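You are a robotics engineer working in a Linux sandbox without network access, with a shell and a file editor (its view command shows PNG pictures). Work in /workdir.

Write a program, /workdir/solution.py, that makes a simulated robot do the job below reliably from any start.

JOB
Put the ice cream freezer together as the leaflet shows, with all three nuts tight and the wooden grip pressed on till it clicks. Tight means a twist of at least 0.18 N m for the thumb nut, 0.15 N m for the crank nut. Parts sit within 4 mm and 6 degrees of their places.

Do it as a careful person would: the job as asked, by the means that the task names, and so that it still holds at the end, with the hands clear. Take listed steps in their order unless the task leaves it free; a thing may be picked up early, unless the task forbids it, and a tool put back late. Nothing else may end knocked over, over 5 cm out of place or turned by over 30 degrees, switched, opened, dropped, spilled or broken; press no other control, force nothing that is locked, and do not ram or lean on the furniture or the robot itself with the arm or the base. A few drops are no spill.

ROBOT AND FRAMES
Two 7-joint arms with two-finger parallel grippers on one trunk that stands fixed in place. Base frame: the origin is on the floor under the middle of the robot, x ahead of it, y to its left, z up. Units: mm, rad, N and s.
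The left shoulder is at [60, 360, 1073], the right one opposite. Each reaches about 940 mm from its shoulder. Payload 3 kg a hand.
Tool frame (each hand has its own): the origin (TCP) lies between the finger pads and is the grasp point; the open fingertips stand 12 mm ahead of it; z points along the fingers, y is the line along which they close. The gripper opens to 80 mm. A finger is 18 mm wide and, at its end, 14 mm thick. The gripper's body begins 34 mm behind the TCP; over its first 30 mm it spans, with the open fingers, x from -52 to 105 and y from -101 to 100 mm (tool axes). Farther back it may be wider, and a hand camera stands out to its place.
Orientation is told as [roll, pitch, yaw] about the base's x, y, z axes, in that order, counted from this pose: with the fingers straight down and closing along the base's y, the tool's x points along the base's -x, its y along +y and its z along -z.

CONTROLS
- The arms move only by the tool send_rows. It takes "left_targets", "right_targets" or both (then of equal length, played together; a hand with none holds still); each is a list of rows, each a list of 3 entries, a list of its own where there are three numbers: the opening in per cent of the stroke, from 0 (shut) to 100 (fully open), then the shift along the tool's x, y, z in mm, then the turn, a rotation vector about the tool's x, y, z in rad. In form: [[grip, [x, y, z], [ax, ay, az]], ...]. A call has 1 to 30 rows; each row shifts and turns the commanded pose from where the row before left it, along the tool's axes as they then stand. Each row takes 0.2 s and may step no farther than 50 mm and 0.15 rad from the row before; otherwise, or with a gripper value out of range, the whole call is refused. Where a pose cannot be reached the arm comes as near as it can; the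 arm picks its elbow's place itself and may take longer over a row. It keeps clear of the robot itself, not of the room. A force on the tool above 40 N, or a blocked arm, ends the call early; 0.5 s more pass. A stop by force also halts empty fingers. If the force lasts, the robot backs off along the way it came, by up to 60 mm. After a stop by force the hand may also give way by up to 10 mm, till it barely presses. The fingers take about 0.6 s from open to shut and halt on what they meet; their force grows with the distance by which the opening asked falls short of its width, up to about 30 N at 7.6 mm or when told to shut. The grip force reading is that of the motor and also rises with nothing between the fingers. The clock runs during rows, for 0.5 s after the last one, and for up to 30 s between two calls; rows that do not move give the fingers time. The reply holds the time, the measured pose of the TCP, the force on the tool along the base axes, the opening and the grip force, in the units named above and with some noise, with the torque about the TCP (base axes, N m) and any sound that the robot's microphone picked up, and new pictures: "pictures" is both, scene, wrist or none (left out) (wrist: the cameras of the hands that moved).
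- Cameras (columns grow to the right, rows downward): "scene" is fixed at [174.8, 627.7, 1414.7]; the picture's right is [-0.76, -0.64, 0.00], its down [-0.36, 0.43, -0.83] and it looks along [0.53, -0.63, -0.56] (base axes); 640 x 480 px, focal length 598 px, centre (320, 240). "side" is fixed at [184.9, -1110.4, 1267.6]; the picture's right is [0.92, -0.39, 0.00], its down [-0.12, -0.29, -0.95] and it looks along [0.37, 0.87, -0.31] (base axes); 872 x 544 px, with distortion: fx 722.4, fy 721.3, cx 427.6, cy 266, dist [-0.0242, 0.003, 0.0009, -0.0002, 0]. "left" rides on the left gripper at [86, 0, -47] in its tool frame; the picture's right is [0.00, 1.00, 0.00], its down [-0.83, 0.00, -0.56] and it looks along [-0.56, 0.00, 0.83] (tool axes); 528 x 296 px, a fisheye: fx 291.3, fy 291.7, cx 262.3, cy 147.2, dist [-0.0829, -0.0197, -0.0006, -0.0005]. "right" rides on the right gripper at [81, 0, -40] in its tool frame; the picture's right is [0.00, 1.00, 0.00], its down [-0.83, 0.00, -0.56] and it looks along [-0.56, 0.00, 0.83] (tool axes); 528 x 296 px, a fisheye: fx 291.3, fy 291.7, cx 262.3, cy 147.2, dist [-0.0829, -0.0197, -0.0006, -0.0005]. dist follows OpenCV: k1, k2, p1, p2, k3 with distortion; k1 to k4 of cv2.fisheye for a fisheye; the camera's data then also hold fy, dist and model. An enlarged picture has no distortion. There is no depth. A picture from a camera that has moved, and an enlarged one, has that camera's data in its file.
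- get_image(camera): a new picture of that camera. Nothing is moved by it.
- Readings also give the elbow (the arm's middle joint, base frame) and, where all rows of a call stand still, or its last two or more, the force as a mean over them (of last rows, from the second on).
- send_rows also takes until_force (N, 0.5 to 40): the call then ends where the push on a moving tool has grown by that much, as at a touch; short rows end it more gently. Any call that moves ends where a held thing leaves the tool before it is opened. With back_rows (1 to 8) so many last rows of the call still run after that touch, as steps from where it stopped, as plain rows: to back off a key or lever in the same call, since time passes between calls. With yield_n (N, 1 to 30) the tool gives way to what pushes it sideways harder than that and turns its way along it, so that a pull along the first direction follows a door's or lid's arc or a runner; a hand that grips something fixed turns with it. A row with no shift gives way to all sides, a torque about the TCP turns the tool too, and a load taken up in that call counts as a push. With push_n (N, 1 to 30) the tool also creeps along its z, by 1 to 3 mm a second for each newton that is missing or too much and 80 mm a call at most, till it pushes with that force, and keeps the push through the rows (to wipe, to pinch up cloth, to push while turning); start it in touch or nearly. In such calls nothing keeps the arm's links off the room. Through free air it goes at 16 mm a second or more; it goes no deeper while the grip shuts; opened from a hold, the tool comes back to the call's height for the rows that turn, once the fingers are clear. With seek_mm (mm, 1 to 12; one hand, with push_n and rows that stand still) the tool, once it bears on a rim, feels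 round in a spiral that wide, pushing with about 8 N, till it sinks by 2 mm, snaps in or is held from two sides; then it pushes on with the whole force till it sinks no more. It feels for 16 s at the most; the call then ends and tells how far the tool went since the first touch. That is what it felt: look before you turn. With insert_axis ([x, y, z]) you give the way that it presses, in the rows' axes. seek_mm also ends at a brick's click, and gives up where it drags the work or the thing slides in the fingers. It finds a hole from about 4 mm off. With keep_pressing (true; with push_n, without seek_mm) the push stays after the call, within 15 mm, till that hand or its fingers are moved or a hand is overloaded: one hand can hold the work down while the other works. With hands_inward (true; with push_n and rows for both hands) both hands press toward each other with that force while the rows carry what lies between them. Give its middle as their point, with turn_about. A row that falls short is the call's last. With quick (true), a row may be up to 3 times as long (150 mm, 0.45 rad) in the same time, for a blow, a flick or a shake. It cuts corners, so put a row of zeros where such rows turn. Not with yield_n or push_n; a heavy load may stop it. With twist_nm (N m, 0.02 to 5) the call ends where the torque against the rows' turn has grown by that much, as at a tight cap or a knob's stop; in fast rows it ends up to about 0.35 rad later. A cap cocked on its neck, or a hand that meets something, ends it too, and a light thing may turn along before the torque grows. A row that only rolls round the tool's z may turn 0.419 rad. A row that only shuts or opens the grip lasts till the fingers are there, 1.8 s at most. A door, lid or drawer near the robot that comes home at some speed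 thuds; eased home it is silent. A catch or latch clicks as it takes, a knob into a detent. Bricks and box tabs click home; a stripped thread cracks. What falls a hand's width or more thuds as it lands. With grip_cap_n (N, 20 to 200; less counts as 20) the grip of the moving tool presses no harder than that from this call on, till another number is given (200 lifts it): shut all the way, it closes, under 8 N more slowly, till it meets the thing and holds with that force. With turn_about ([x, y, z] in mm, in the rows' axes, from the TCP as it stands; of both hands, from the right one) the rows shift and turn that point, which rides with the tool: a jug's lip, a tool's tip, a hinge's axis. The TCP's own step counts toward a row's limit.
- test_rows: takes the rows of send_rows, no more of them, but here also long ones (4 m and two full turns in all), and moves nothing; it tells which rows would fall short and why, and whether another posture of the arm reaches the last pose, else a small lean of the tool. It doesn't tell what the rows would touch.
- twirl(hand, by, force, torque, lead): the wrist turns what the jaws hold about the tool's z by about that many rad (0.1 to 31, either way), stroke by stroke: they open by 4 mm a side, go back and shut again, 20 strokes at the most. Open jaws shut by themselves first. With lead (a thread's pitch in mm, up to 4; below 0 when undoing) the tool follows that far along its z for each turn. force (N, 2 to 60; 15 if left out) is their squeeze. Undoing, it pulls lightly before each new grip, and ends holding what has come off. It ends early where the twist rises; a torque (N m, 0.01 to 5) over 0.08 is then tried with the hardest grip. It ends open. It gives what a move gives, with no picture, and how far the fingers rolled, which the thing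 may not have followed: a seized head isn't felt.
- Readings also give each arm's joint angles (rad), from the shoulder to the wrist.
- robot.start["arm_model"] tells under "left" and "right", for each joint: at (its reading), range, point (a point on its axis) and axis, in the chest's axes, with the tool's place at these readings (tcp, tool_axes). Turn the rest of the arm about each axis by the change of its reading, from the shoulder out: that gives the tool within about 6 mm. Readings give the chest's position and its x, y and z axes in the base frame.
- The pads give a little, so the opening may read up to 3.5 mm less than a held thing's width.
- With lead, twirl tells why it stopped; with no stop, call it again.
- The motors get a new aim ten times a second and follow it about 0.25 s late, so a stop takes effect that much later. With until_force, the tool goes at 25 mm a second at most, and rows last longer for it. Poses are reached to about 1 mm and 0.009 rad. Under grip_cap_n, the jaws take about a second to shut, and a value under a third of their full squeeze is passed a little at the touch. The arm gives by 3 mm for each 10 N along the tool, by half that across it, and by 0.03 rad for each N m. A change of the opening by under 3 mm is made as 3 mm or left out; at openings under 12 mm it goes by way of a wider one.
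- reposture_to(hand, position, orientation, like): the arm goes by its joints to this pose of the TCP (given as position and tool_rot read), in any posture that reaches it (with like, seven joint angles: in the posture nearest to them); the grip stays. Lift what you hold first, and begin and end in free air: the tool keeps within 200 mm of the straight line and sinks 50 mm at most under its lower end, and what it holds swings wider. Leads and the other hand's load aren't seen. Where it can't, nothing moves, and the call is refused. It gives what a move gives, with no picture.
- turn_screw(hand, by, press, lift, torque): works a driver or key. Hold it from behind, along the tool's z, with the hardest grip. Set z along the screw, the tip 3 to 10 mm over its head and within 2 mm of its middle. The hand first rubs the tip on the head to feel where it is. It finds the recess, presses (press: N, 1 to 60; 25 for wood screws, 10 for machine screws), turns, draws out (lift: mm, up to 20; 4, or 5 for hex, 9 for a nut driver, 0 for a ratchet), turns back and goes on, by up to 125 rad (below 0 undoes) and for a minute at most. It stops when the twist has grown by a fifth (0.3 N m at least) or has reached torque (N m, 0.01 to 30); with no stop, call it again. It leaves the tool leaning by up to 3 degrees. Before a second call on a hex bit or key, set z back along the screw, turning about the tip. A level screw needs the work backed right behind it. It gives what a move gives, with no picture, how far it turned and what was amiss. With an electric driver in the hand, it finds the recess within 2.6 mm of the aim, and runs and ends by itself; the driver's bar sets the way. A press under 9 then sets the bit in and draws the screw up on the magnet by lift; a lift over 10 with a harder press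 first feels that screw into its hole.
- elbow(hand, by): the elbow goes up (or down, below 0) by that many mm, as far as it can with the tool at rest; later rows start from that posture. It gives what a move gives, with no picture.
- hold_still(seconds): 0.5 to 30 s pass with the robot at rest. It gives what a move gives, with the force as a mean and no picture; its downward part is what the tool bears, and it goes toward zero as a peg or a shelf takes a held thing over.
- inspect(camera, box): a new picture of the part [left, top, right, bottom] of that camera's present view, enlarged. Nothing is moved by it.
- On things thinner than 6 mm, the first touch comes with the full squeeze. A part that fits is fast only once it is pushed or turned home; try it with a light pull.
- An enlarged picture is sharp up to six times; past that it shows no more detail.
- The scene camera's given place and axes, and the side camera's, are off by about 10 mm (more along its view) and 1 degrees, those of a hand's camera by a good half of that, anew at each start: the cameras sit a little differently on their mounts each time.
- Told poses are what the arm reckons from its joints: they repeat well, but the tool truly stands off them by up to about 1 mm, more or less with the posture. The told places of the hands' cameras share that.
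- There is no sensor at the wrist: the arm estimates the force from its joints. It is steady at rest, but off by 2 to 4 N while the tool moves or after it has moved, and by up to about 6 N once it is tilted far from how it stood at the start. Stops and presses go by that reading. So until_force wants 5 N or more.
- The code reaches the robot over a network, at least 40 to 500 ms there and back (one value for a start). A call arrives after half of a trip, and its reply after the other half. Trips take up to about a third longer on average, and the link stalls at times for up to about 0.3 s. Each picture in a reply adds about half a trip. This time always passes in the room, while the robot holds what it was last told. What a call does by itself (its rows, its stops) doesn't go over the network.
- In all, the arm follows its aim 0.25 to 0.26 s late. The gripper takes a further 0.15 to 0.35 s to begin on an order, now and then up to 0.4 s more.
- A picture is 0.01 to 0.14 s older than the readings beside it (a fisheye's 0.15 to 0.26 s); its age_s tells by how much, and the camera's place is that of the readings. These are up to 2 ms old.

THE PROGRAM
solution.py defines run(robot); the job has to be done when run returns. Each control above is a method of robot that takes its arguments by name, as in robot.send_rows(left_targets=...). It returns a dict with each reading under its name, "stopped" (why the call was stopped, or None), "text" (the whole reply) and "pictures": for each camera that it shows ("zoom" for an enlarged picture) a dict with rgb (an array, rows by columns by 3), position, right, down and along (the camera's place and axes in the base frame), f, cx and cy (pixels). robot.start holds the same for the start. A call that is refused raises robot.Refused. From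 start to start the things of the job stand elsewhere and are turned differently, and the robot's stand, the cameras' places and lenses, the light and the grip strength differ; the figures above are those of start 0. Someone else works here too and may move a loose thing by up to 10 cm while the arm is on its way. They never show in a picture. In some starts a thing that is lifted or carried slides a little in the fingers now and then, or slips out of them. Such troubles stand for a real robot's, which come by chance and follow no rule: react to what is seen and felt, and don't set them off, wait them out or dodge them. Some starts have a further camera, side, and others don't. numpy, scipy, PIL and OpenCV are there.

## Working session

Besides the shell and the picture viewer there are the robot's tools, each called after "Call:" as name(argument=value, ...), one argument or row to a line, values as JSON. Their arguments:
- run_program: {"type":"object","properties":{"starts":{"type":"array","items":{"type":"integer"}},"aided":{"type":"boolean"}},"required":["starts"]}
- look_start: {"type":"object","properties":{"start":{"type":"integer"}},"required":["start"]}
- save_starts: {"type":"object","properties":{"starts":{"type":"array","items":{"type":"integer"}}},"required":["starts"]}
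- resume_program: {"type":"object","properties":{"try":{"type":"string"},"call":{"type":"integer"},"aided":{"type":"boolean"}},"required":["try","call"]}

Start 0 reads:
clock: 0.0
left_position: [636.7, 114.3, 1057.4]
left_tool_rot: [0.0, 0.0, 0.0]
left_contact_force: [0.0, 0.0, 0.0]
left_moment: [0.0, 0.0, 0.0]
left_opening: 80.1
left_grip_force: 0.1
left_joint angles: [0.326, 0.25, 0.082, 1.777, -0.023, 1.117, 0.417]
left_elbow: [207.0, 303.0, 1359.0]
right_position: [514.0, -359.1, 1043.6]
right_tool_rot: [0.0, 0.0, 0.0]
right_contact_force: [0.0, 0.0, 0.0]
right_moment: [0.0, 0.0, 0.0]
right_opening: 80.1
right_grip_force: 0.1
right_joint angles: [-0.016, -0.248, 0.017, 2.419, 0.005, 0.97, -0.002]
right_elbow: [62.0, -359.1, 1399.9]
chest position: [0.1, 0.1, 1073.0]
chest axes: [[1.0, 0.0, 0.0], [0.0, 1.0, 0.0], [0.0, 0.0, 1.0]]
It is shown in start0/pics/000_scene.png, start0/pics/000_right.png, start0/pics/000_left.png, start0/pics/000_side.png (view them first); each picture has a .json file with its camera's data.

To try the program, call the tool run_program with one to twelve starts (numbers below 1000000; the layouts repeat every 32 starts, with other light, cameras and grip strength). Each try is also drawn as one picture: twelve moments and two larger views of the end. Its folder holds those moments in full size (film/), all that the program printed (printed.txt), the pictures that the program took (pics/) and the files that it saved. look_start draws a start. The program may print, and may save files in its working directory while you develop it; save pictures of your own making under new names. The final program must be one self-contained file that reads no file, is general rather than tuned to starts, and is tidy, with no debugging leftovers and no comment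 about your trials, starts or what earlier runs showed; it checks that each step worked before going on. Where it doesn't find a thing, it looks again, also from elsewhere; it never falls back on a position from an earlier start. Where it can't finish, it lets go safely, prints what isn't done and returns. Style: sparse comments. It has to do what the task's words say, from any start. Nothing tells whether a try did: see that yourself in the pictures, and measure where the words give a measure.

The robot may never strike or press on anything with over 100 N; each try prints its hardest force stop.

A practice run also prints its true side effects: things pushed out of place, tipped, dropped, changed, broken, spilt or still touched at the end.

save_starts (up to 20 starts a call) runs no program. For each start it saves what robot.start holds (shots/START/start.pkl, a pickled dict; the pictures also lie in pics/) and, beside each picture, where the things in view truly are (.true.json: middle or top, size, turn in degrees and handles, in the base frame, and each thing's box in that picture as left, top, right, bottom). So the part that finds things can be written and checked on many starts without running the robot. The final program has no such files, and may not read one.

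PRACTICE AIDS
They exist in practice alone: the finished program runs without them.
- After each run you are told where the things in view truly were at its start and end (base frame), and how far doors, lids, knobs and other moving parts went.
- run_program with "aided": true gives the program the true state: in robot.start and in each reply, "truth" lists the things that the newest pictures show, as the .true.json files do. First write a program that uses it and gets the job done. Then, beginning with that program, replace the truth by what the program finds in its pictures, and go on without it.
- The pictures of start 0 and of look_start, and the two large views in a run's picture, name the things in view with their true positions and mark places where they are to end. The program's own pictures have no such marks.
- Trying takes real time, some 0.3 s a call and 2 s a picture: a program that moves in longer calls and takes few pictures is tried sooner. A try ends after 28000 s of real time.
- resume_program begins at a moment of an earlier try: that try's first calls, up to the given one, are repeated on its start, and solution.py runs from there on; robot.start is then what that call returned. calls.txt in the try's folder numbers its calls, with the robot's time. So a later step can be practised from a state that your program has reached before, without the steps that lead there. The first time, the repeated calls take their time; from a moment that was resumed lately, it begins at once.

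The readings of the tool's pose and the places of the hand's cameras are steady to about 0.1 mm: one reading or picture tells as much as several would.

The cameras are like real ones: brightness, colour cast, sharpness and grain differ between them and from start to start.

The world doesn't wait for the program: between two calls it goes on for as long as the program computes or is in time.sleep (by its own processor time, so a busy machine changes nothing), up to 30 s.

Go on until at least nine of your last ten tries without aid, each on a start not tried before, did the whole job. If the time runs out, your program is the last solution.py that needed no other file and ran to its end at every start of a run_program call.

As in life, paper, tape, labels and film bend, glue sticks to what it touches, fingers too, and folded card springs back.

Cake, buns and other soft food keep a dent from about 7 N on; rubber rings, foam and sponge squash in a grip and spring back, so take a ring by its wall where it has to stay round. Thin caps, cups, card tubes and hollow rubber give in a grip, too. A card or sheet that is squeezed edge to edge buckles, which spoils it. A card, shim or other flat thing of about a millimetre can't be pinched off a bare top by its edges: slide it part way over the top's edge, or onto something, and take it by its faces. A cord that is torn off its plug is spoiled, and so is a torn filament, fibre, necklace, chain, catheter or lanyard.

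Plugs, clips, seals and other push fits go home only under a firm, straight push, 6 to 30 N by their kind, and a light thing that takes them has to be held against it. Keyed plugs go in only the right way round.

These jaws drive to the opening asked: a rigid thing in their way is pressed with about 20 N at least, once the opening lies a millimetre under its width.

```bash
cd /workdir; ls -laR . | head -100; cat start0/pics/*.json; nproc; free -g; python3 -c "import cv2, scipy, numpy; print(cv2.__version__, scipy.__version__, numpy.__version__)"; python3 --version
```

```text
.:
total 16
drwxr-xr-x  4 agent agent 4096 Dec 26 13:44 .
drwxr-xr-x 22 root  root  4096 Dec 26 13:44 ..
drwxr-xr-x  2 agent agent 4096 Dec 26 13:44 pics
drwxr-xr-x  3 agent agent 4096 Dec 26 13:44 start0

./pics:
total 8
drwxr-xr-x 2 agent agent 4096 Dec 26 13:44 .
drwxr-xr-x 4 agent agent 4096 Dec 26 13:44 ..

./start0:
total 12
drwxr-xr-x 3 agent agent 4096 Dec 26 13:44 .
drwxr-xr-x 4 agent agent 4096 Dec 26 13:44 ..
drwxr-xr-x 2 agent agent 4096 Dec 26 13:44 pics

./start0/pics:
total 1640
drwxr-xr-x 2 agent agent   4096 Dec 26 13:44 .
drwxr-xr-x 3 agent agent   4096 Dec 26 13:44 ..
-rw-r--r-- 1 agent agent    273 Jan  1  1970 000_left.json
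-rw-r--r-- 1 agent agent 263061 Jan  1  1970 000_left.png
-rw-r--r-- 1 agent agent    273 Jan  1  1970 000_right.json
-rw-r--r-- 1 agent agent 227127 Jan  1  1970 000_right.png
-rw-r--r-- 1 agent agent    196 Jan  1  1970 000_scene.json
-rw-r--r-- 1 agent agent 427015 Jan  1  1970 000_scene.png
-rw-r--r-- 1 agent agent    276 Jan  1  1970 000_side.json
-rw-r--r-- 1 agent agent 725761 Jan  1  1970 000_side.png
{"position": [550.5, 114.7, 1105.2], "right": [0.0006, 1.0, -0.0013], "down": [0.8274, 0.0002, 0.5616], "along": [0.5616, -0.0014, -0.8274], "f": 291.3, "cx": 262.3, "cy": 147.2, "fy": 291.7, "dist": [-0.0829, -0.0197, -0.0006, -0.0005], "model": "fisheye", "age_s": 0.207}{"position": [432.9, -358.8, 1084.4], "right": [0.0015, 1.0, -0.0006], "down": [0.827, -0.0009, 0.5621], "along": [0.5621, -0.0014, -0.827], "f": 291.3, "cx": 262.3, "cy": 147.2, "fy": 291.7, "dist": [-0.0829, -0.0197, -0.0006, -0.0005], "model": "fisheye", "age_s": 0.156}{"position": [174.8, 627.7, 1414.7], "right": [-0.7646, -0.6445, 0.0], "down": [-0.3616, 0.4289, -0.8278], "along": [0.5336, -0.6329, -0.561], "f": 597.8, "cx": 320.0, "cy": 240.0, "age_s": 0.029}{"position": [184.9, -1110.4, 1267.6], "right": [0.9191, -0.3941, 0.0], "down": [-0.1224, -0.2855, -0.9505], "along": [0.3746, 0.8736, -0.3107], "f": 722.4, "cx": 427.6, "cy": 266.0, "fy": 721.3, "dist": [-0.0242, 0.003, 0.0009, -0.0002, 0], "model": "radial", "age_s": 0.042}2
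               total        used        free      shared  buff/cache   available
Mem:               3           0           3           0           0           3
Swap:              0           0           0
4.12.0 1.16.1 2.3.5
Python 3.13.15
```

View /workdir/start0/pics/000_scene.png

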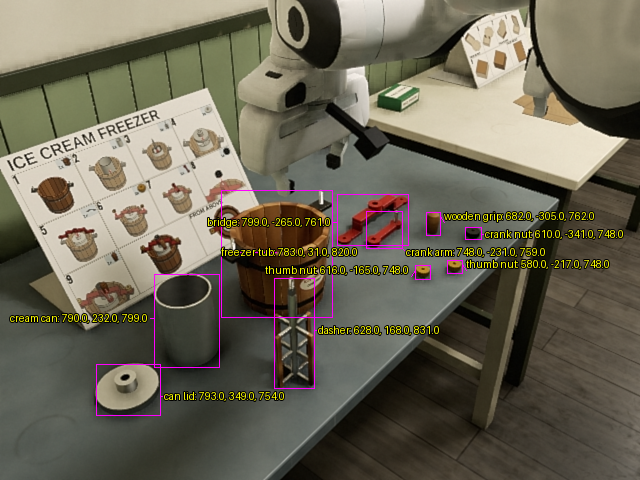

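View /workdir/start0/pics/000_right.png

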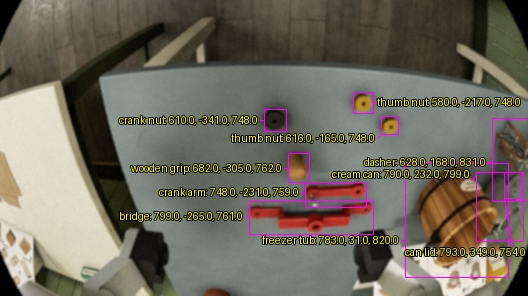

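View /workdir/start0/pics/000_left.png

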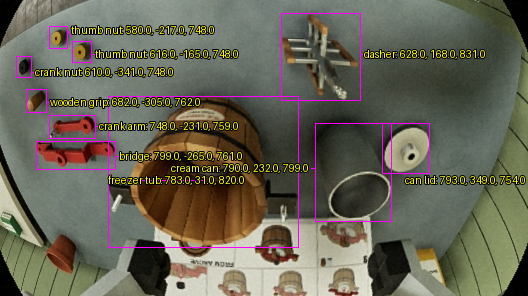

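View /workdir/start0/pics/000_side.png

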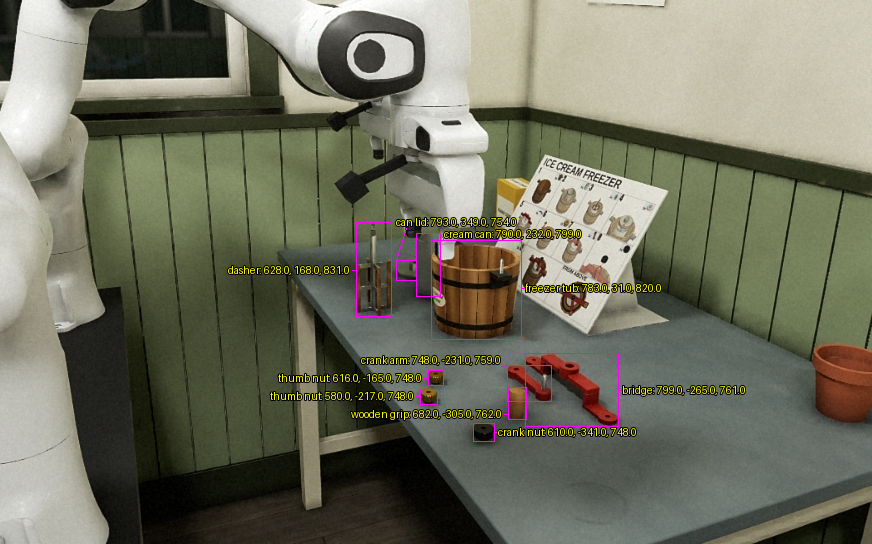

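Call:
save_starts(
  starts=[0,1,2,3,4,5,6,7,8,9,10,11,12,13,14,15],
)

```text
shots/0: start.pkl, pics/000_scene.true.json, pics/000_right.true.json, pics/000_left.true.json, pics/000_side.true.json
shots/1: start.pkl, pics/000_scene.true.json, pics/000_right.true.json, pics/000_left.true.json, pics/000_side.true.json
shots/2: start.pkl, pics/000_scene.true.json, pics/000_right.true.json, pics/000_left.true.json, pics/000_side.true.json
shots/3: start.pkl, pics/000_scene.true.json, pics/000_right.true.json, pics/000_left.true.json, pics/000_side.true.json
shots/4: start.pkl, pics/000_scene.true.json, pics/000_right.true.json, pics/000_left.true.json, pics/000_side.true.json
shots/5: start.pkl, pics/000_scene.true.json, pics/000_right.true.json, pics/000_left.true.json, pics/000_side.true.json
shots/6: start.pkl, pics/000_scene.true.json, pics/000_right.true.json, pics/000_left.true.json, pics/000_side.true.json
shots/7: start.pkl, pics/000_scene.true.json, pics/000_right.true.json, pics/000_left.true.json, pics/000_side.true.json
shots/8: start.pkl, pics/000_scene.true.json, pics/000_right.true.json, pics/000_left.true.json, pics/000_side.true.json
shots/9: start.pkl, pics/000_scene.true.json, pics/000_right.true.json, pics/000_left.true.json, pics/000_side.true.json
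shots/10: start.pkl, pics/000_scene.true.json, pics/000_right.true.json, pics/000_left.true.json, pics/000_side.true.json
shots/11: start.pkl, pics/000_scene.true.json, pics/000_right.true.json, pics/000_left.true.json, pics/000_side.true.json
shots/12: start.pkl, pics/000_scene.true.json, pics/000_right.true.json, pics/000_left.true.json, pics/000_side.true.json
shots/13: start.pkl, pics/000_scene.true.json, pics/000_right.true.json, pics/000_left.true.json, pics/000_side.true.json
shots/14: start.pkl, pics/000_scene.true.json, pics/000_right.true.json, pics/000_left.true.json, pics/000_side.true.json
shots/15: start.pkl, pics/000_scene.true.json, pics/000_right.true.json, pics/000_left.true.json, pics/000_side.true.json
```

Call:
look_start(
  start=1,
)

```text
clock: 0.0
left_position: [601.6, 232.3, 1048.0]
left_tool_rot: [0.0, 0.0, 0.0]
left_contact_force: [0.0, 0.0, 0.0]
left_moment: [0.0, 0.0, 0.0]
left_opening: 79.9
left_grip_force: 0.0
left_joint angles: [0.143, 0.049, 0.091, 2.07, -0.005, 1.023, 0.236]
left_elbow: [154.9, 339.0, 1385.0]
right_position: [477.4, -243.8, 1086.0]
right_tool_rot: [0.0, 0.0, 0.0]
right_contact_force: [0.0, 0.0, 0.0]
right_moment: [0.0, 0.0, 0.0]
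right_opening: 79.9
right_grip_force: 0.1
right_joint angles: [0.136, -0.36, 0.126, 2.409, 0.049, 1.091, 0.23]
right_elbow: [24.0, -354.0, 1398.1]
chest position: [-0.1, -0.0, 1073.0]
chest axes: [[1.0, 0.0, 0.0], [0.0, 1.0, 0.0], [0.0, 0.0, 1.0]]
pictures: runs/002_start1/pics/000_scene.png, runs/002_start1/pics/000_right.png, runs/002_start1/pics/000_left.png, runs/002_start1/pics/000_side.png
```

```bash
cd /workdir; ls shots/0 shots/0/pics; cat shots/0/pics/000_scene.true.json; echo; python3 -c "
import pickle
d=pickle.load(open('shots/0/start.pkl','rb'))
for k,v in d.items():
    if k=='pictures':
        for c,p in v.items(): print(c,{a:(b if a!='rgb' else b.shape) for a,b in p.items()})
    else: print(k,repr(v))
"
```

```text
shots/0:
pics
start.pkl

shots/0/pics:
000_left.json
000_left.png
000_left.true.json
000_right.json
000_right.png
000_right.true.json
000_scene.json
000_scene.png
000_scene.true.json
000_side.json
000_side.png
000_side.true.json
{"time_s": 0.0, "things": [{"name": "freezer tub", "centre": [783.0, 31.0, 820.0], "size": [234.0, 168.0, 161.0], "yaw": -91.0, "tilt": 0, "foot_top_z": [740.0, 901.0], "box": [221, 190, 332, 317]}, {"name": "cream can", "centre": [790.0, 232.0, 799.0], "size": [82.0, 82.0, 118.0], "yaw": -93.0, "tilt": 0, "foot_top_z": [740.0, 858.0], "handles": [[750.0, 234.0, 850.0]], "box": [154, 274, 219, 367]}, {"name": "dasher", "centre": [628.0, 168.0, 831.0], "size": [72.0, 72.0, 182.0], "yaw": -90.0, "tilt": 0, "foot_top_z": [740.0, 922.0], "handles": [[628.0, 168.0, 870.0]], "box": [274, 278, 314, 388]}, {"name": "can lid", "centre": [793.0, 349.0, 754.0], "size": [90.0, 90.0, 28.0], "yaw": -67.0, "tilt": 0, "foot_top_z": [740.0, 768.0], "handles": [[793.0, 349.0, 760.0]], "box": [96, 364, 160, 415]}, {"name": "bridge",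 "centre": [799.0, -265.0, 761.0], "size": [232.0, 30.0, 42.0], "yaw": -90.0, "tilt": 0, "foot_top_z": [740.0, 782.0], "box": [337, 194, 408, 245]}, {"name": "crank arm", "centre": [748.0, -231.0, 759.0], "size": [106.0, 27.0, 38.0], "yaw": -89.0, "tilt": 0, "foot_top_z": [740.0, 778.0], "box": [366, 211, 402, 248]}, {"name": "thumb nut", "centre": [616.0, -165.0, 748.0], "size": [26.0, 26.0, 16.0], "yaw": 25.0, "tilt": 0, "foot_top_z": [740.0, 756.0], "box": [415, 265, 430, 279]}, {"name": "thumb nut", "centre": [580.0, -217.0, 748.0], "size": [26.0, 26.0, 16.0], "yaw": -18.0, "tilt": 0, "foot_top_z": [740.0, 756.0], "box": [447, 260, 462, 273]}, {"name": "crank nut", "centre": [610.0, -341.0, 748.0], "size": [30.0, 30.0, 16.0], "yaw": 4.0, "tilt": 0, "foot_top_z": [740.0, 756.0], "box": [465, 227, 481, 239]}, {"name": "wooden grip", "centre": [682.0, -305.0, 762.0], "size": [27.0, 27.0, 44.0], "yaw": -26.0, "tilt": 0, "foot_top_z": [740.0, 784.0], "box": [426, 212, 440, 235]}]}
stopped None
text 'clock: 0.0\nleft_position: [636.7, 114.3, 1057.4]\nleft_tool_rot: [0.0, 0.0, 0.0]\nleft_contact_force: [0.0, 0.0, 0.0]\nleft_moment: [0.0, 0.0, 0.0]\nleft_opening: 80.1\nleft_grip_force: 0.1\nleft_joint angles: [0.326, 0.25, 0.082, 1.777, -0.023, 1.117, 0.417]\nleft_elbow: [207.0, 303.0, 1359.0]\nright_position: [514.0, -359.1, 1043.6]\nright_tool_rot: [0.0, 0.0, 0.0]\nright_contact_force: [0.0, 0.0, 0.0]\nright_moment: [0.0, 0.0, 0.0]\nright_opening: 80.1\nright_grip_force: 0.1\nright_joint angles: [-0.016, -0.248, 0.017, 2.419, 0.005, 0.97, -0.002]\nright_elbow: [62.0, -359.1, 1399.9]\nchest position: [0.1, 0.1, 1073.0]\nchest axes: [[1.0, 0.0, 0.0], [0.0, 1.0, 0.0], [0.0, 0.0, 1.0]]'
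clock 0.0
left_position [636.7, 114.3, 1057.4]
left_tool_rot [0.0, 0.0, 0.0]
left_contact_force [0.0, 0.0, 0.0]
left_moment [0.0, 0.0, 0.0]
left_opening 80.1
left_grip_force 0.1
left_joint angles [0.326, 0.25, 0.082, 1.777, -0.023, 1.117, 0.417]
left_elbow [207.0, 303.0, 1359.0]
right_position [514.0, -359.1, 1043.6]
right_tool_rot [0.0, 0.0, 0.0]
right_contact_force [0.0, 0.0, 0.0]
right_moment [0.0, 0.0, 0.0]
right_opening 80.1
right_grip_force 0.1
right_joint angles [-0.016, -0.248, 0.017, 2.419, 0.005, 0.97, -0.002]
right_elbow [62.0, -359.1, 1399.9]
chest position [0.1, 0.1, 1073.0]
chest axes [[1.0, 0.0, 0.0], [0.0, 1.0, 0.0], [0.0, 0.0, 1.0]]
scene {'position': array([ 174.8,  627.7, 1414.7]), 'right': array([-0.7646, -0.6445,  0.    ]), 'down': array([-0.3616,  0.4289, -0.8278]), 'along': array([ 0.5336, -0.6329, -0.561 ]), 'f': 597.8, 'cx': 320.0, 'cy': 240.0, 'age_s': 0.029, 'rgb': (480, 640, 3)}
right {'position': array([ 432.9, -358.8, 1084.4]), 'right': array([ 1.5e-03,  1.0e+00, -6.0e-04]), 'down': array([ 0.827 , -0.0009,  0.5621]), 'along': array([ 0.5621, -0.0014, -0.827 ]), 'f': 291.3, 'cx': 262.3, 'cy': 147.2, 'fy': 291.7, 'dist': array([-0.0829, -0.0197, -0.0006, -0.0005]), 'model': 'fisheye', 'age_s': 0.156, 'rgb': (296, 528, 3)}
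left {'position': array([ 550.5,  114.7, 1105.2]), 'right': array([ 6.0e-04,  1.0e+00, -1.3e-03]), 'down': array([8.274e-01, 2.000e-04, 5.616e-01]), 'along': array([ 0.5616, -0.0014, -0.8274]), 'f': 291.3, 'cx': 262.3, 'cy': 147.2, 'fy': 291.7, 'dist': array([-0.0829, -0.0197, -0.0006, -0.0005]), 'model': 'fisheye', 'age_s': 0.207, 'rgb': (296, 528, 3)}
side {'position': array([  184.9, -1110.4,  1267.6]), 'right': array([ 0.9191, -0.3941,  0.    ]), 'down': array([-0.1224, -0.2855, -0.9505]), 'along': array([ 0.3746,  0.8736, -0.3107]), 'f': 722.4, 'cx': 427.6, 'cy': 266.0, 'fy': 721.3, 'dist': array([-0.0242,  0.003 ,  0.0009, -0.0002,  0.    ]), 'model': 'radial', 'age_s': 0.042, 'rgb': (544, 872, 3)}
arm_model {'left': {'at': [0.32707, 0.24923, 0.08255, 1.77692, -0.02199, 1.11631, 0.41678], 'range': [[-2.86234, 2.86234], [-1.72788, 1.72788], [-2.86234, 2.86234], [0.10472, 3.03687], [-2.86234, 2.86234], [-0.57596, 3.12414], [-3.64774, 2.07694]], 'point': [[60.0, 360.0, 0.0], [60.0, 360.0, 0.0], [133.8, 335.0, 306.2], [207.1, 302.9, 286.0], [556.4, 150.2, 191.5], [556.4, 150.2, 191.5], [636.8, 114.5, 84.5]], 'axis': [[0.0, 0.0, -1.0], [0.3212, 0.947, 0.0], [-0.2335, 0.0792, -0.9691], [0.3958, 0.9181, -0.0203], [-0.8215, 0.3639, 0.4389], [0.4047, 0.9144, -0.0006], [0.0002, 0.0006, 1.0]], 'slides': [False, False, False, False, False, False, False], 'tcp': [636.8, 114.5, -15.5], 'tool_axes': [[-1.0, -0.0002, 0.0002], [-0.0002, 1.0, -0.0006], [-0.0002, -0.0006, -1.0]]}, 'right': {'at': [-0.01588, -0.24801, 0.01693, 2.41938, 0.00506, 0.96988, -0.00192], 'range': [[-2.86234, 2.86234], [-1.72788, 1.72788], [-2.86234, 2.86234], [0.10472, 3.03687], [-2.86234, 2.86234], [-0.57596, 3.12414], [-3.64774, 2.07694]], 'point': [[60.0, -360.0, 0.0], [60.0, -360.0, 0.0], [-17.6, -358.8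, 306.3], [62.4, -358.6, 326.6], [425.8, -359.1, 177.7], [425.8, -359.1, 177.7], [513.9, -359.3, 70.7]], 'axis': [[0.0, 0.0, 1.0], [0.0159, 0.9999, 0.0], [-0.2455, 0.0039, 0.9694], [-0.0004, 1.0, -0.0041], [0.8251, -0.002, -0.5651], [0.0024, 1.0, 0.0], [0.0004, 0.0, -1.0]], 'slides': [False, False, False, False, False, False, False], 'tcp': [513.9, -359.3, -29.3], 'tool_axes': [[-1.0, 0.0005, -0.0004], [0.0005, 1.0, 0.0], [0.0004, 0.0, -1.0]]}}
```

Call:
save_starts(
  starts=[16,17,18,19,20,21,22,23,24,25,26,27,28,29,30,31],
)

```text
shots/16: start.pkl, pics/000_scene.true.json, pics/000_right.true.json, pics/000_left.true.json, pics/000_side.true.json
shots/17: start.pkl, pics/000_scene.true.json, pics/000_right.true.json, pics/000_left.true.json, pics/000_side.true.json
shots/18: start.pkl, pics/000_scene.true.json, pics/000_right.true.json, pics/000_left.true.json, pics/000_side.true.json
shots/19: start.pkl, pics/000_scene.true.json, pics/000_right.true.json, pics/000_left.true.json, pics/000_side.true.json
shots/20: start.pkl, pics/000_scene.true.json, pics/000_right.true.json, pics/000_left.true.json, pics/000_side.true.json
shots/21: start.pkl, pics/000_scene.true.json, pics/000_right.true.json, pics/000_left.true.json, pics/000_side.true.json
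shots/22: start.pkl, pics/000_scene.true.json, pics/000_right.true.json, pics/000_left.true.json, pics/000_side.true.json
shots/23: start.pkl, pics/000_scene.true.json, pics/000_right.true.json, pics/000_left.true.json, pics/000_side.true.json
shots/24: start.pkl, pics/000_scene.true.json, pics/000_right.true.json, pics/000_left.true.json, pics/000_side.true.json
shots/25: start.pkl, pics/000_scene.true.json, pics/000_right.true.json, pics/000_left.true.json, pics/000_side.true.json
shots/26: start.pkl, pics/000_scene.true.json, pics/000_right.true.json, pics/000_left.true.json, pics/000_side.true.json
shots/27: start.pkl, pics/000_scene.true.json, pics/000_right.true.json, pics/000_left.true.json, pics/000_side.true.json
shots/28: start.pkl, pics/000_scene.true.json, pics/000_right.true.json, pics/000_left.true.json, pics/000_side.true.json
shots/29: start.pkl, pics/000_scene.true.json, pics/000_right.true.json, pics/000_left.true.json, pics/000_side.true.json
shots/30: start.pkl, pics/000_scene.true.json, pics/000_right.true.json, pics/000_left.true.json, pics/000_side.true.json
shots/31: start.pkl, pics/000_scene.true.json, pics/000_right.true.json, pics/000_left.true.json, pics/000_side.true.json
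```

View /workdir/runs/002_start1/pics/000_scene.png

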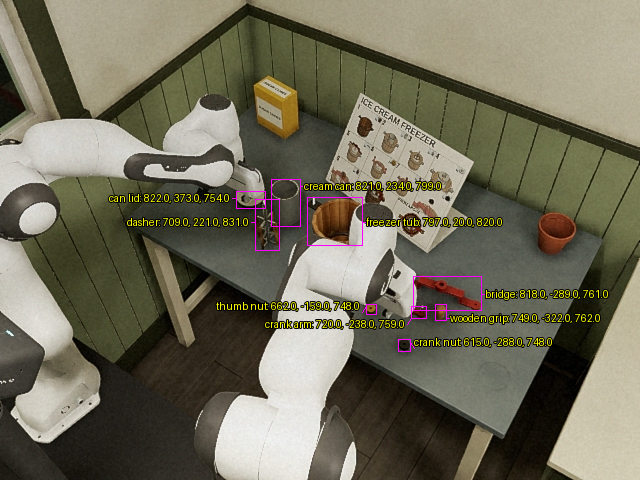

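```bash
cd /workdir; cat > tab.py <<'E'
import json,glob,pickle
import numpy as np
allt={}
for s in range(32):
    th={}
    for f in glob.glob(f'shots/{s}/pics/*.true.json'):
        for t in json.load(open(f))['things']:
            th[(t['name'],tuple(t['centre']))]=t
    d=pickle.load(open(f'shots/{s}/start.pkl','rb'))
    print(s,list(d['pictures']),d['left_position'],d['right_position'],d['chest position'], d['pictures']['scene']['position'])
    print('   ','; '.join(f"{k[0]} {int(k[1][0])},{int(k[1][1])} y{int(t['yaw'])}" for k,t in sorted(th.items())))
    for k,t in th.items(): allt.setdefault(k[0],[]).append(t['centre']+t['size']+[t['yaw']]+t['foot_top_z'])
for k,v in allt.items():
    v=np.array(v); print(k,len(v),v.min(0),v.max(0))
E
python3 tab.py
```

```text
0 ['scene', 'right', 'left', 'side'] [636.7, 114.3, 1057.4] [514.0, -359.1, 1043.6] [0.1, 0.1, 1073.0] [ 174.8  627.7 1414.7]
    bridge 799,-265 y-90; can lid 793,349 y-67; crank arm 748,-231 y-89; crank nut 610,-341 y4; cream can 790,232 y-93; dasher 628,168 y-90; freezer tub 783,31 y-91; thumb nut 580,-217 y-18; thumb nut 616,-165 y25; wooden grip 682,-305 y-26
1 ['scene', 'right', 'left', 'side'] [601.6, 232.3, 1048.0] [477.4, -243.8, 1086.0] [-0.1, -0.0, 1073.0] [-199.1 -594.4 2230.1]
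    bridge 818,-289 y-82; can lid 822,373 y-94; crank arm 720,-238 y-78; crank nut 615,-288 y2; cream can 821,234 y-83; dasher 709,221 y-83; freezer tub 797,20 y-96; thumb nut 597,-130 y-18; thumb nut 662,-159 y-26; wooden grip 749,-322 y-2
2 ['scene', 'right', 'left', 'side'] [524.7, 238.2, 1105.3] [560.4, -238.9, 1111.1] [0.0, 0.1, 1073.0] [  72.2 -884.1 1566.9]
    bridge 850,-297 y-108; can lid 727,412 y-69; crank arm 690,-200 y-76; crank nut 629,-194 y3; cream can 807,243 y-95; dasher 641,251 y-97; freezer tub 768,4 y-84; thumb nut 616,-121 y-29; thumb nut 619,-65 y-11; wooden grip 615,-296 y6
3 ['scene', 'right', 'left', 'side'] [633.4, 177.3, 1079.3] [561.0, -298.7, 1102.5] [-0.1, -0.0, 1073.0] [1033.  -407.2 1690.9]
    bridge 856,-276 y-79; can lid 807,396 y-112; crank arm 770,-254 y-115; crank nut 650,-223 y37; cream can 842,259 y-96; dasher 631,144 y-51; freezer tub 816,35 y-95; thumb nut 575,-121 y-10; thumb nut 640,-146 y27; wooden grip 643,-290 y-12
4 ['scene', 'right', 'left', 'side'] [577.7, 135.1, 1080.6] [488.2, -236.8, 1114.9] [-0.1, -0.0, 1072.9] [ 552.9 -638.4 1538.8]
    bridge 857,-296 y-116; can lid 720,369 y-99; crank arm 698,-224 y-106; crank nut 614,-324 y29; cream can 886,270 y-84; dasher 683,218 y-78; freezer tub 744,31 y-85; thumb nut 616,-171 y-21; thumb nut 674,-126 y-11; wooden grip 737,-317 y14
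5 ['scene', 'right', 'left', 'side'] [649.7, 182.3, 1032.7] [467.0, -315.8, 1120.7] [0.1, 0.1, 1073.0] [ 661.4 -700.2 1528.4]
    bridge 849,-250 y-97; can lid 842,410 y-98; crank arm 715,-189 y-106; crank nut 574,-271 y-15; cream can 857,270 y-102; dasher 614,174 y-98; freezer tub 781,19 y-101; thumb nut 605,-177 y-31; thumb nut 676,-302 y30; wooden grip 630,-356 y-14
6 ['scene', 'right', 'left', 'side'] [571.9, 186.5, 1124.2] [535.0, -336.4, 1087.0] [-0.0, -0.1, 1073.1] [  457.6 -1336.9  1913. ]
    bridge 839,-300 y-90; can lid 721,396 y-67; crank arm 686,-244 y-75; crank nut 623,-332 y27; cream can 802,240 y-98; dasher 648,167 y-91; freezer tub 803,5 y-83; thumb nut 587,-72 y14; thumb nut 602,-201 y26; wooden grip 763,-390 y12
7 ['scene', 'right', 'left', 'side'] [523.7, 111.7, 1117.7] [501.7, -333.3, 1079.6] [0.1, 0.2, 1073.0] [ 556.7 -578.4 1614.9]
    bridge 846,-260 y-97; can lid 790,360 y-105; crank arm 724,-248 y-106; crank nut 652,-314 y-8; cream can 825,201 y-92; dasher 678,262 y-88; freezer tub 787,-1 y-88; thumb nut 616,-181 y-27; thumb nut 718,-160 y-13; wooden grip 657,-364 y6
8 ['scene', 'right', 'left', 'side'] [648.7, 142.9, 1132.2] [599.3, -341.8, 1081.6] [-0.1, 0.1, 1073.1] [ 956.5 -593.2 1558.6]
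    bridge 944,-265 y-53; can lid 818,403 y-70; crank arm 694,-192 y-116; crank nut 701,-290 y-1; cream can 851,235 y-101; dasher 618,235 y-79; freezer tub 787,17 y-102; thumb nut 577,-206 y34; thumb nut 581,-85 y-5; wooden grip 635,-283 y-23
9 ['scene', 'right', 'left', 'side'] [572.7, 150.5, 1116.7] [508.4, -293.5, 1082.8] [-0.1, -0.1, 1072.9] [ 824.6 -526.9 1702.6]
    bridge 811,-283 y-79; can lid 824,398 y-66; crank arm 735,-201 y-95; crank nut 606,-217 y23; cream can 879,221 y-108; dasher 671,233 y-93; freezer tub 779,18 y-95; thumb nut 635,-65 y-2; thumb nut 660,-151 y-11; wooden grip 690,-312 y-2
10 ['scene', 'right', 'left', 'side'] [549.8, 100.2, 1104.5] [568.2, -389.3, 1085.3] [0.1, 0.1, 1072.9] [1082.7 -533.1 1548.3]
    bridge 870,-277 y-89; can lid 663,339 y-79; crank arm 778,-224 y-73; crank nut 673,-319 y5; cream can 856,269 y-93; dasher 713,217 y-81; freezer tub 762,16 y-78; thumb nut 638,-244 y-36; thumb nut 718,-210 y13; wooden grip 610,-353 y28
11 ['scene', 'right', 'left', 'side'] [526.2, 124.6, 1109.4] [559.6, -314.4, 1117.3] [0.0, -0.1, 1073.1] [ 139.5  605.6 1405.9]
    bridge 843,-250 y-86; can lid 673,346 y-98; crank arm 712,-219 y-84; crank nut 622,-286 y-35; cream can 860,269 y-82; dasher 642,105 y-112; freezer tub 825,23 y-72; thumb nut 578,-165 y-29; thumb nut 653,-224 y8; wooden grip 776,-380 y-32
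12 ['scene', 'right', 'left', 'side'] [663.9, 142.7, 1077.2] [578.9, -305.9, 1104.3] [-0.1, 0.2, 1072.8] [ 407.  -739.7 1913.9]
    bridge 826,-255 y-85; can lid 834,336 y-99; crank arm 755,-200 y-76; crank nut 591,-267 y0; cream can 829,202 y-98; dasher 637,181 y-88; freezer tub 824,10 y-101; thumb nut 617,-101 y20; thumb nut 639,-229 y-13; wooden grip 735,-312 y7
13 ['scene', 'right', 'left', 'side'] [590.9, 135.7, 1099.4] [475.4, -233.4, 1040.4] [0.0, 0.1, 1073.0] [ 819.3 -650.3 1591.5]
    bridge 870,-286 y-73; can lid 818,351 y-96; crank arm 728,-197 y-78; crank nut 697,-285 y-12; cream can 782,227 y-85; dasher 626,199 y-83; freezer tub 771,14 y-97; thumb nut 598,-79 y-4; thumb nut 617,-247 y-24; wooden grip 780,-363 y26
14 ['scene', 'right', 'left', 'side'] [573.0, 132.0, 1083.8] [561.7, -266.2, 1037.1] [-0.0, 0.1, 1072.9] [ 662.6 -705.7 1436.4]
    bridge 947,-247 y-59; can lid 665,336 y-105; crank arm 786,-261 y-75; crank nut 715,-169 y-38; cream can 839,220 y-87; dasher 647,210 y-99; freezer tub 783,9 y-89; thumb nut 584,-127 y-11; thumb nut 660,-164 y39; wooden grip 638,-325 y-28
15 ['scene', 'right', 'left', 'side'] [619.4, 245.9, 1038.4] [569.7, -375.6, 1097.6] [0.1, 0.0, 1072.9] [1113.  -433.4 1564.8]
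    bridge 918,-258 y-55; can lid 620,371 y-80; crank arm 711,-216 y-100; crank nut 652,-357 y9; cream can 845,242 y-108; dasher 607,152 y-83; freezer tub 772,28 y-79; thumb nut 577,-165 y15; thumb nut 580,-62 y-19; wooden grip 803,-365 y-19
16 ['scene', 'right', 'left', 'side'] [563.1, 212.0, 1073.7] [498.3, -265.3, 1030.7] [0.1, -0.1, 1073.1] [1068.7 -908.9 1659. ]
    bridge 817,-264 y-74; can lid 715,389 y-73; crank arm 691,-247 y-100; crank nut 620,-319 y20; cream can 858,278 y-62; dasher 652,148 y-78; freezer tub 816,3 y-93; thumb nut 592,-164 y30; thumb nut 653,-42 y-8; wooden grip 720,-341 y21
17 ['scene', 'right', 'left', 'side'] [508.6, 168.3, 1125.6] [473.8, -250.0, 1095.9] [-0.0, 0.0, 1072.9] [ 752.8 -620.5 1558.1]
    bridge 837,-277 y-77; can lid 643,349 y-94; crank arm 698,-183 y-98; crank nut 643,-335 y-19; cream can 878,265 y-114; dasher 702,230 y-76; freezer tub 758,33 y-96; thumb nut 640,-197 y28; thumb nut 752,-238 y23; wooden grip 742,-309 y-30
18 ['scene', 'right', 'left', 'side'] [507.7, 206.1, 1069.0] [445.8, -297.6, 1063.1] [-0.1, -0.0, 1072.9] [ 478.7 -587.9 1648.4]
    bridge 829,-284 y-76; can lid 839,395 y-57; crank arm 699,-200 y-78; crank nut 650,-355 y3; cream can 816,241 y-109; dasher 683,265 y-77; freezer tub 793,20 y-108; thumb nut 582,-69 y16; thumb nut 637,-249 y-18; wooden grip 721,-376 y-6
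19 ['scene', 'right', 'left', 'side'] [669.6, 182.9, 1129.7] [515.9, -314.9, 1088.8] [0.0, -0.0, 1073.1] [ 502.8 -788.6 1866.8]
    bridge 940,-268 y-64; can lid 677,373 y-71; crank arm 723,-246 y-103; crank nut 616,-326 y-5; cream can 844,277 y-79; dasher 697,254 y-104; freezer tub 757,21 y-102; thumb nut 653,-203 y19; thumb nut 677,-146 y-37; wooden grip 596,-260 y10
20 ['scene', 'right', 'left', 'side'] [631.4, 283.4, 1071.7] [610.0, -233.8, 1088.5] [-0.1, 0.1, 1072.9] [1122.  -649.1 1382.2]
    bridge 893,-242 y-122; can lid 630,386 y-62; crank arm 731,-179 y-64; crank nut 622,-273 y-37; cream can 930,228 y-85; dasher 770,290 y-65; freezer tub 773,28 y-93; thumb nut 623,-199 y-18; thumb nut 626,-114 y-21; wooden grip 830,-384 y-13
21 ['scene', 'right', 'left', 'side'] [609.5, 155.7, 1092.3] [574.5, -344.7, 1102.1] [0.0, 0.2, 1073.1] [ 963.9 -629.1 1518.5]
    bridge 827,-290 y-90; can lid 730,383 y-94; crank arm 753,-242 y-58; crank nut 601,-175 y-5; cream can 843,211 y-101; dasher 667,208 y-71; freezer tub 762,-1 y-93; thumb nut 612,-51 y-16; thumb nut 676,-267 y-19; wooden grip 679,-213 y38
22 ['scene', 'right', 'left', 'side'] [655.8, 153.7, 1108.1] [508.9, -227.8, 1062.8] [-0.1, -0.1, 1072.9] [ 266.9  589.  1501.6]
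    bridge 836,-232 y-114; can lid 634,356 y-126; crank arm 707,-227 y-54; crank nut 607,-323 y-17; cream can 818,244 y-84; dasher 690,229 y-75; freezer tub 767,28 y-78; thumb nut 578,-95 y6; thumb nut 623,-232 y22; wooden grip 741,-371 y17
23 ['scene', 'right', 'left', 'side'] [574.8, 189.7, 1124.0] [616.9, -297.2, 1133.0] [-0.1, -0.1, 1072.9] [ 192.8  613.9 1448.8]
    bridge 885,-252 y-97; can lid 748,404 y-117; crank arm 713,-223 y-49; crank nut 658,-346 y-21; cream can 791,226 y-57; dasher 637,241 y-68; freezer tub 752,29 y-86; thumb nut 622,-193 y4; thumb nut 749,-128 y-35; wooden grip 805,-390 y23
24 ['scene', 'right', 'left', 'side'] [621.3, 257.2, 1071.5] [527.5, -228.3, 1107.3] [-0.0, 0.0, 1073.0] [1132.4 -322.  1628.7]
    bridge 919,-201 y-89; can lid 826,367 y-110; crank arm 804,-199 y-107; crank nut 637,-188 y-27; cream can 796,239 y-70; dasher 652,234 y-45; freezer tub 745,18 y-73; thumb nut 717,-169 y-20; thumb nut 729,-246 y-31; wooden grip 662,-288 y20
25 ['scene', 'right', 'left', 'side'] [671.3, 180.5, 1094.1] [548.1, -319.6, 1078.4] [-0.0, 0.1, 1073.1] [ 596.  -756.1 1439.3]
    bridge 828,-236 y-98; can lid 814,376 y-102; crank arm 681,-242 y-89; crank nut 586,-279 y20; cream can 833,251 y-99; dasher 676,216 y-105; freezer tub 820,35 y-93; thumb nut 683,-115 y-31; thumb nut 759,-190 y16; wooden grip 734,-386 y-29
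26 ['scene', 'right', 'left', 'side'] [504.2, 176.9, 1110.2] [505.3, -265.3, 1068.3] [-0.1, -0.1, 1073.1] [ 437.8 -732.1 1440.2]
    bridge 882,-296 y-83; can lid 735,356 y-116; crank arm 727,-231 y-93; crank nut 631,-270 y-14; cream can 906,235 y-88; dasher 734,222 y-58; freezer tub 784,29 y-89; thumb nut 592,-58 y-15; thumb nut 632,-157 y3; wooden grip 789,-268 y-3
27 ['scene', 'right', 'left', 'side'] [519.6, 148.3, 1125.7] [551.4, -300.0, 1101.1] [0.2, -0.0, 1073.1] [ 558.6 -485.2 1692.6]
    bridge 926,-240 y-92; can lid 846,379 y-95; crank arm 808,-165 y-88; crank nut 710,-220 y-4; cream can 831,244 y-82; dasher 647,115 y-82; freezer tub 797,35 y-89; thumb nut 647,-104 y-37; thumb nut 700,-166 y20; wooden grip 626,-359 y3
28 ['scene', 'right', 'left', 'side'] [572.4, 239.9, 1081.6] [544.0, -202.7, 1102.6] [-0.1, -0.0, 1073.2] [ 522.6 -627.7 1491.5]
    bridge 874,-232 y-85; can lid 670,363 y-99; crank arm 774,-209 y-49; crank nut 674,-306 y29; cream can 904,155 y-67; dasher 807,279 y-74; freezer tub 740,36 y-86; thumb nut 602,-143 y-22; thumb nut 607,-32 y-10; wooden grip 675,-235 y-27
29 ['scene', 'right', 'left', 'side'] [536.2, 202.5, 1039.9] [564.7, -336.5, 1108.1] [0.0, 0.1, 1072.8] [1138.2 -607.5 1442.3]
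    bridge 844,-284 y-109; can lid 698,358 y-106; crank arm 704,-194 y-82; crank nut 609,-193 y-11; cream can 853,279 y-89; dasher 633,217 y-110; freezer tub 831,17 y-92; thumb nut 591,-41 y-3; thumb nut 610,-142 y-25; wooden grip 740,-361 y-7
30 ['scene', 'right', 'left', 'side'] [583.3, 139.5, 1046.2] [539.3, -350.7, 1101.7] [-0.1, 0.0, 1073.1] [ 536.4 -797.4 1407.3]
    bridge 836,-304 y-76; can lid 806,417 y-91; crank arm 692,-200 y-85; crank nut 667,-326 y-21; cream can 883,269 y-77; dasher 678,270 y-84; freezer tub 737,16 y-100; thumb nut 604,-124 y-9; thumb nut 611,-177 y12; wooden grip 753,-376 y-8
31 ['scene', 'right', 'left', 'side'] [610.0, 252.8, 1054.1] [482.4, -247.8, 1060.2] [0.0, -0.1, 1073.0] [ 539.5 -569.  1621.4]
    bridge 823,-267 y-72; can lid 779,349 y-84; crank arm 714,-230 y-83; crank nut 601,-298 y31; cream can 848,234 y-86; dasher 677,227 y-64; freezer tub 766,25 y-84; thumb nut 601,-208 y2; thumb nut 609,-73 y-30; wooden grip 704,-323 y6
freezer tub 32 [ 737.   -1.  820.  234.  168.  161. -108.  740.  901.] [831.  36. 820. 234. 168. 161. -72. 740. 901.]
cream can 32 [ 782.  155.  799.   82.   82.  118. -114.  740.  858.] [930. 279. 799.  82.  82. 118. -57. 740. 858.]
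dasher 32 [ 607.  105.  831.   72.   72.  182. -112.  740.  922.] [807. 290. 831.  72.  72. 182. -45. 740. 922.]
can lid 32 [ 620.  336.  754.   90.   90.   28. -126.  740.  768.] [846. 417. 754.  90.  90.  28. -57. 740. 768.]
bridge 32 [ 799. -304.  761.  232.   30.   42. -122.  740.  782.] [ 947. -201.  761.  232.   30.   42.  -53.  740.  782.]
crank arm 32 [ 681. -261.  759.  106.   27.   38. -116.  740.  778.] [ 808. -165.  759.  106.   27.   38.  -49.  740.  778.]
thumb nut 64 [ 575. -302.  748.   26.   26.   16.  -37.  740.  756.] [759. -32. 748.  26.  26.  16.  39. 740. 756.]
crank nut 32 [ 574. -357.  748.   30.   30.   16.  -38.  740.  756.] [ 715. -169.  748.   30.   30.   16.   37.  740.  756.]
wooden grip 32 [ 596. -390.  762.   27.   27.   44.  -32.  740.  784.] [ 830. -213.  762.   27.   27.   44.   38.  740.  784.]
```

```bash
cd /workdir; cat > solution.py <<'E'
import numpy as np, cv2, pickle
from scipy.spatial.transform import Rotation as Rot
R0=np.diag([-1.,1,-1])
def rot(rpy): return Rot.from_euler('xyz',rpy).as_matrix()@R0
class H:
    def __init__(s,robot,name):
        s.r=robot;s.n=name;s.up(robot.start);s.p=s.mp.copy();s.R=s.mR.copy();s.g=100
    def up(s,d):
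        s.d=d;s.mp=np.array(d[s.n+'_position']);s.mR=rot(d[s.n+'_tool_rot'])
    def go(s,p,rpy=(0,0,0),**kw):
        p=np.array(p,float);R=rot(rpy)
        rv=Rot.from_matrix(s.R.T@R).as_rotvec()
        n=int(max(1,np.ceil(np.linalg.norm(p-s.p)/40),np.ceil(np.linalg.norm(rv)/.13)))
        rows=[];Rc=s.R
        for i in range(n):
            rows.append([s.g,(Rc.T@(p-s.p)/n).tolist(),(rv/n).tolist()]);Rc=Rc@Rot.from_rotvec(rv/n).as_matrix()
        d=s.r.send_rows(**{s.n+'_targets':rows},**kw);s.p=p;s.R=R;s.up(d)
        print(d['text']);return d
def save(name,d):
    for c,p in d['pictures'].items():
        cv2.imwrite(f'{name}_{c}.png',p['rgb'][...,::-1])
        print(name,c,{k:v for k,v in p.items() if k!='rgb'},p['rgb'].shape)
def run(robot):
    L=H(robot,'left');Rr=H(robot,'right')
    save('leaf0',robot.inspect(camera='scene',box=[0,80,260,340]))
    L.go([700,30,1080],(0,-0.6,0))
    save('l1',robot.get_image(camera='left'))
    save('l1z',robot.inspect(camera='left',box=[164,20,364,280]))
    L.go([850,30,1030],(0,-0.6,0))
    save('l2',robot.get_image(camera='left'))
    save('l2z',robot.inspect(camera='left',box=[114,0,414,296]))
    L.go([780,31,1000],(0,0.5,0))
    save('l3',robot.get_image(camera='left'))
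    save('l3z',robot.inspect(camera='left',box=[114,0,414,296]))
    Rr.go([700,-260,900])
    save('r1',robot.get_image(camera='right'))
    save('r1z',robot.inspect(camera='right',box=[114,0,414,296]))
E
```

```text
(no output)
```

Call:
run_program(
  starts=[0],
  aided=true,
)

```text
start 0: the program ran to its end; ended at 9 s after 13 calls; force stops 0; side effects: none; picture: runs/004_start0/film.png
truly, at the start (base frame, mm): freezer tub middle [783.0, 31.0, 820.0], turned -91.0 degrees; cream can middle [790.0, 232.0, 799.0], turned -93.0 degrees; dasher middle [628.0, 168.0, 831.0], turned -90.0 degrees; can lid middle [793.0, 349.0, 754.0], turned -67.0 degrees; bridge middle [799.0, -265.0, 761.0], turned -90.0 degrees; crank arm middle [748.0, -231.0, 759.0], turned -89.0 degrees; thumb nut middle [616.0, -165.0, 748.0], turned 25.0 degrees; thumb nut middle [580.0, -217.0, 748.0], turned -18.0 degrees; crank nut middle [610.0, -341.0, 748.0], turned 4.0 degrees; wooden grip middle [682.0, -305.0, 762.0], turned -26.0 degrees
truly, at the end (base frame, mm): freezer tub middle [783.0, 31.0, 820.0], turned -91.0 degrees; cream can middle [790.0, 232.0, 799.0], turned -93.0 degrees; dasher middle [628.0, 168.0, 831.0], turned -90.0 degrees; can lid middle [793.0, 349.0, 754.0], turned -67.0 degrees; bridge middle [799.0, -265.0, 761.0], turned -90.0 degrees; crank arm middle [748.0, -231.0, 759.0], turned -89.0 degrees; thumb nut middle [616.0, -165.0, 748.0], turned 25.0 degrees; thumb nut middle [580.0, -217.0, 748.0], turned -18.0 degrees; crank nut middle [610.0, -341.0, 748.0], turned 4.0 degrees; wooden grip middle [682.0, -305.0, 762.0], turned -26.0 degrees; leaflet middle [1049.0, 109.0, 873.0], turned -90.0 degrees
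 arm is stretched; short by 6.0 mm and 0.105 rad)
right_position: [514.0, -359.1, 1043.6]
right_tool_rot: [0.0, 0.0, 0.0]
right_contact_force: [-0.9, -1.0, -0.9]
right_moment: [0.04, -0.04, 0.02]
right_opening: 80.1
right_grip_force: 0.0
right_joint angles: [-0.016, -0.248, 0.017, 2.419, 0.005, 0.97, -0.002]
right_elbow: [62.0, -359.1, 1399.9]
left joints allow a turn about the tool's z of: [4.189, -1.571]
chest position: [0.1, 0.1, 1073.0]
chest axes: [[1.0, 0.0, 0.0], [0.0, 1.0, 0.0], [0.0, 0.0, 1.0]]
l3 left {'position': array([ 730. ,   31. , 1049.2]), 'right': array([4.2e-03, 1.0e+00, 4.0e-04]), 'down': array([ 0.6879, -0.0032,  0.7258]), 'along': array([ 0.7258, -0.0028, -0.6879]), 'f': 291.3, 'cx': 262.3, 'cy': 147.2, 'fy': 291.7, 'dist': array([-0.0829, -0.0197, -0.0006, -0.0005]), 'model': 'fisheye', 'age_s': 0.233} (296, 528, 3)
l3z zoom {'position': array([ 730.1,   30.9, 1047.6]), 'right': array([5.1e-03, 1.0e+00, 9.0e-04]), 'down': array([ 0.689 , -0.0041,  0.7248]), 'along': array([ 0.7248, -0.0031, -0.689 ]), 'f': 385.0, 'cx': 259.7, 'cy': 261.9, 'age_s': 0.209} (528, 528, 3)
clock: 8.8
left_position: [824.5, 30.3, 1020.2]
left_tool_rot: [0.002, -0.214, -0.003]
left_contact_force: [0.0, -2.2, 0.3]
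left_moment: [0.27, 0.04, 0.04]
left_opening: 80.1
left_grip_force: 0.0
left_joint angles: [0.407, 1.19, 0.098, 0.36, -0.185, 1.4, 0.445]
left_elbow: [353.8, 225.1, 1114.0]
right_position: [700.7, -259.9, 900.5]
right_tool_rot: [0.0, 0.002, -0.002]
right_contact_force: [-0.3, 0.7, -1.1]
right_moment: [-0.21, -0.12, 0.02]
right_opening: 80.1
right_grip_force: 0.2
right_joint angles: [0.086, 0.504, 0.075, 1.82, -0.051, 0.82, 0.188]
right_elbow: [283.2, -335.0, 1310.1]
right joints allow a turn about the tool's z of: [2.443, -4.363]
chest position: [-0.0, 0.2, 1073.0]
chest axes: [[1.0, 0.0, 0.0001], [0.0, 1.0, -0.0001], [-0.0001, 0.0001, 1.0]]
r1 right {'position': array([ 620. , -259. ,  941.3]), 'right': array([ 0.0012,  1.    , -0.0011]), 'down': array([ 8.285e-01, -4.000e-04,  5.599e-01]), 'along': array([ 0.5599, -0.0016, -0.8285]), 'f': 291.3, 'cx': 262.3, 'cy': 147.2, 'fy': 291.7, 'dist': array([-0.0829, -0.0197, -0.0006, -0.0005]), 'model': 'fisheye', 'age_s': 0.173} (296, 528, 3)
r1z zoom {'position': array([ 619.7, -259.2,  940.8]), 'right': array([ 1.e-03,  1.e+00, -7.e-04]), 'down': array([ 8.280e-01, -4.000e-04,  5.607e-01]), 'along': array([ 0.5607, -0.0012, -0.828 ]), 'f': 385.0, 'cx': 259.7, 'cy': 261.9, 'age_s': 0.159} (528, 528, 3)
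```

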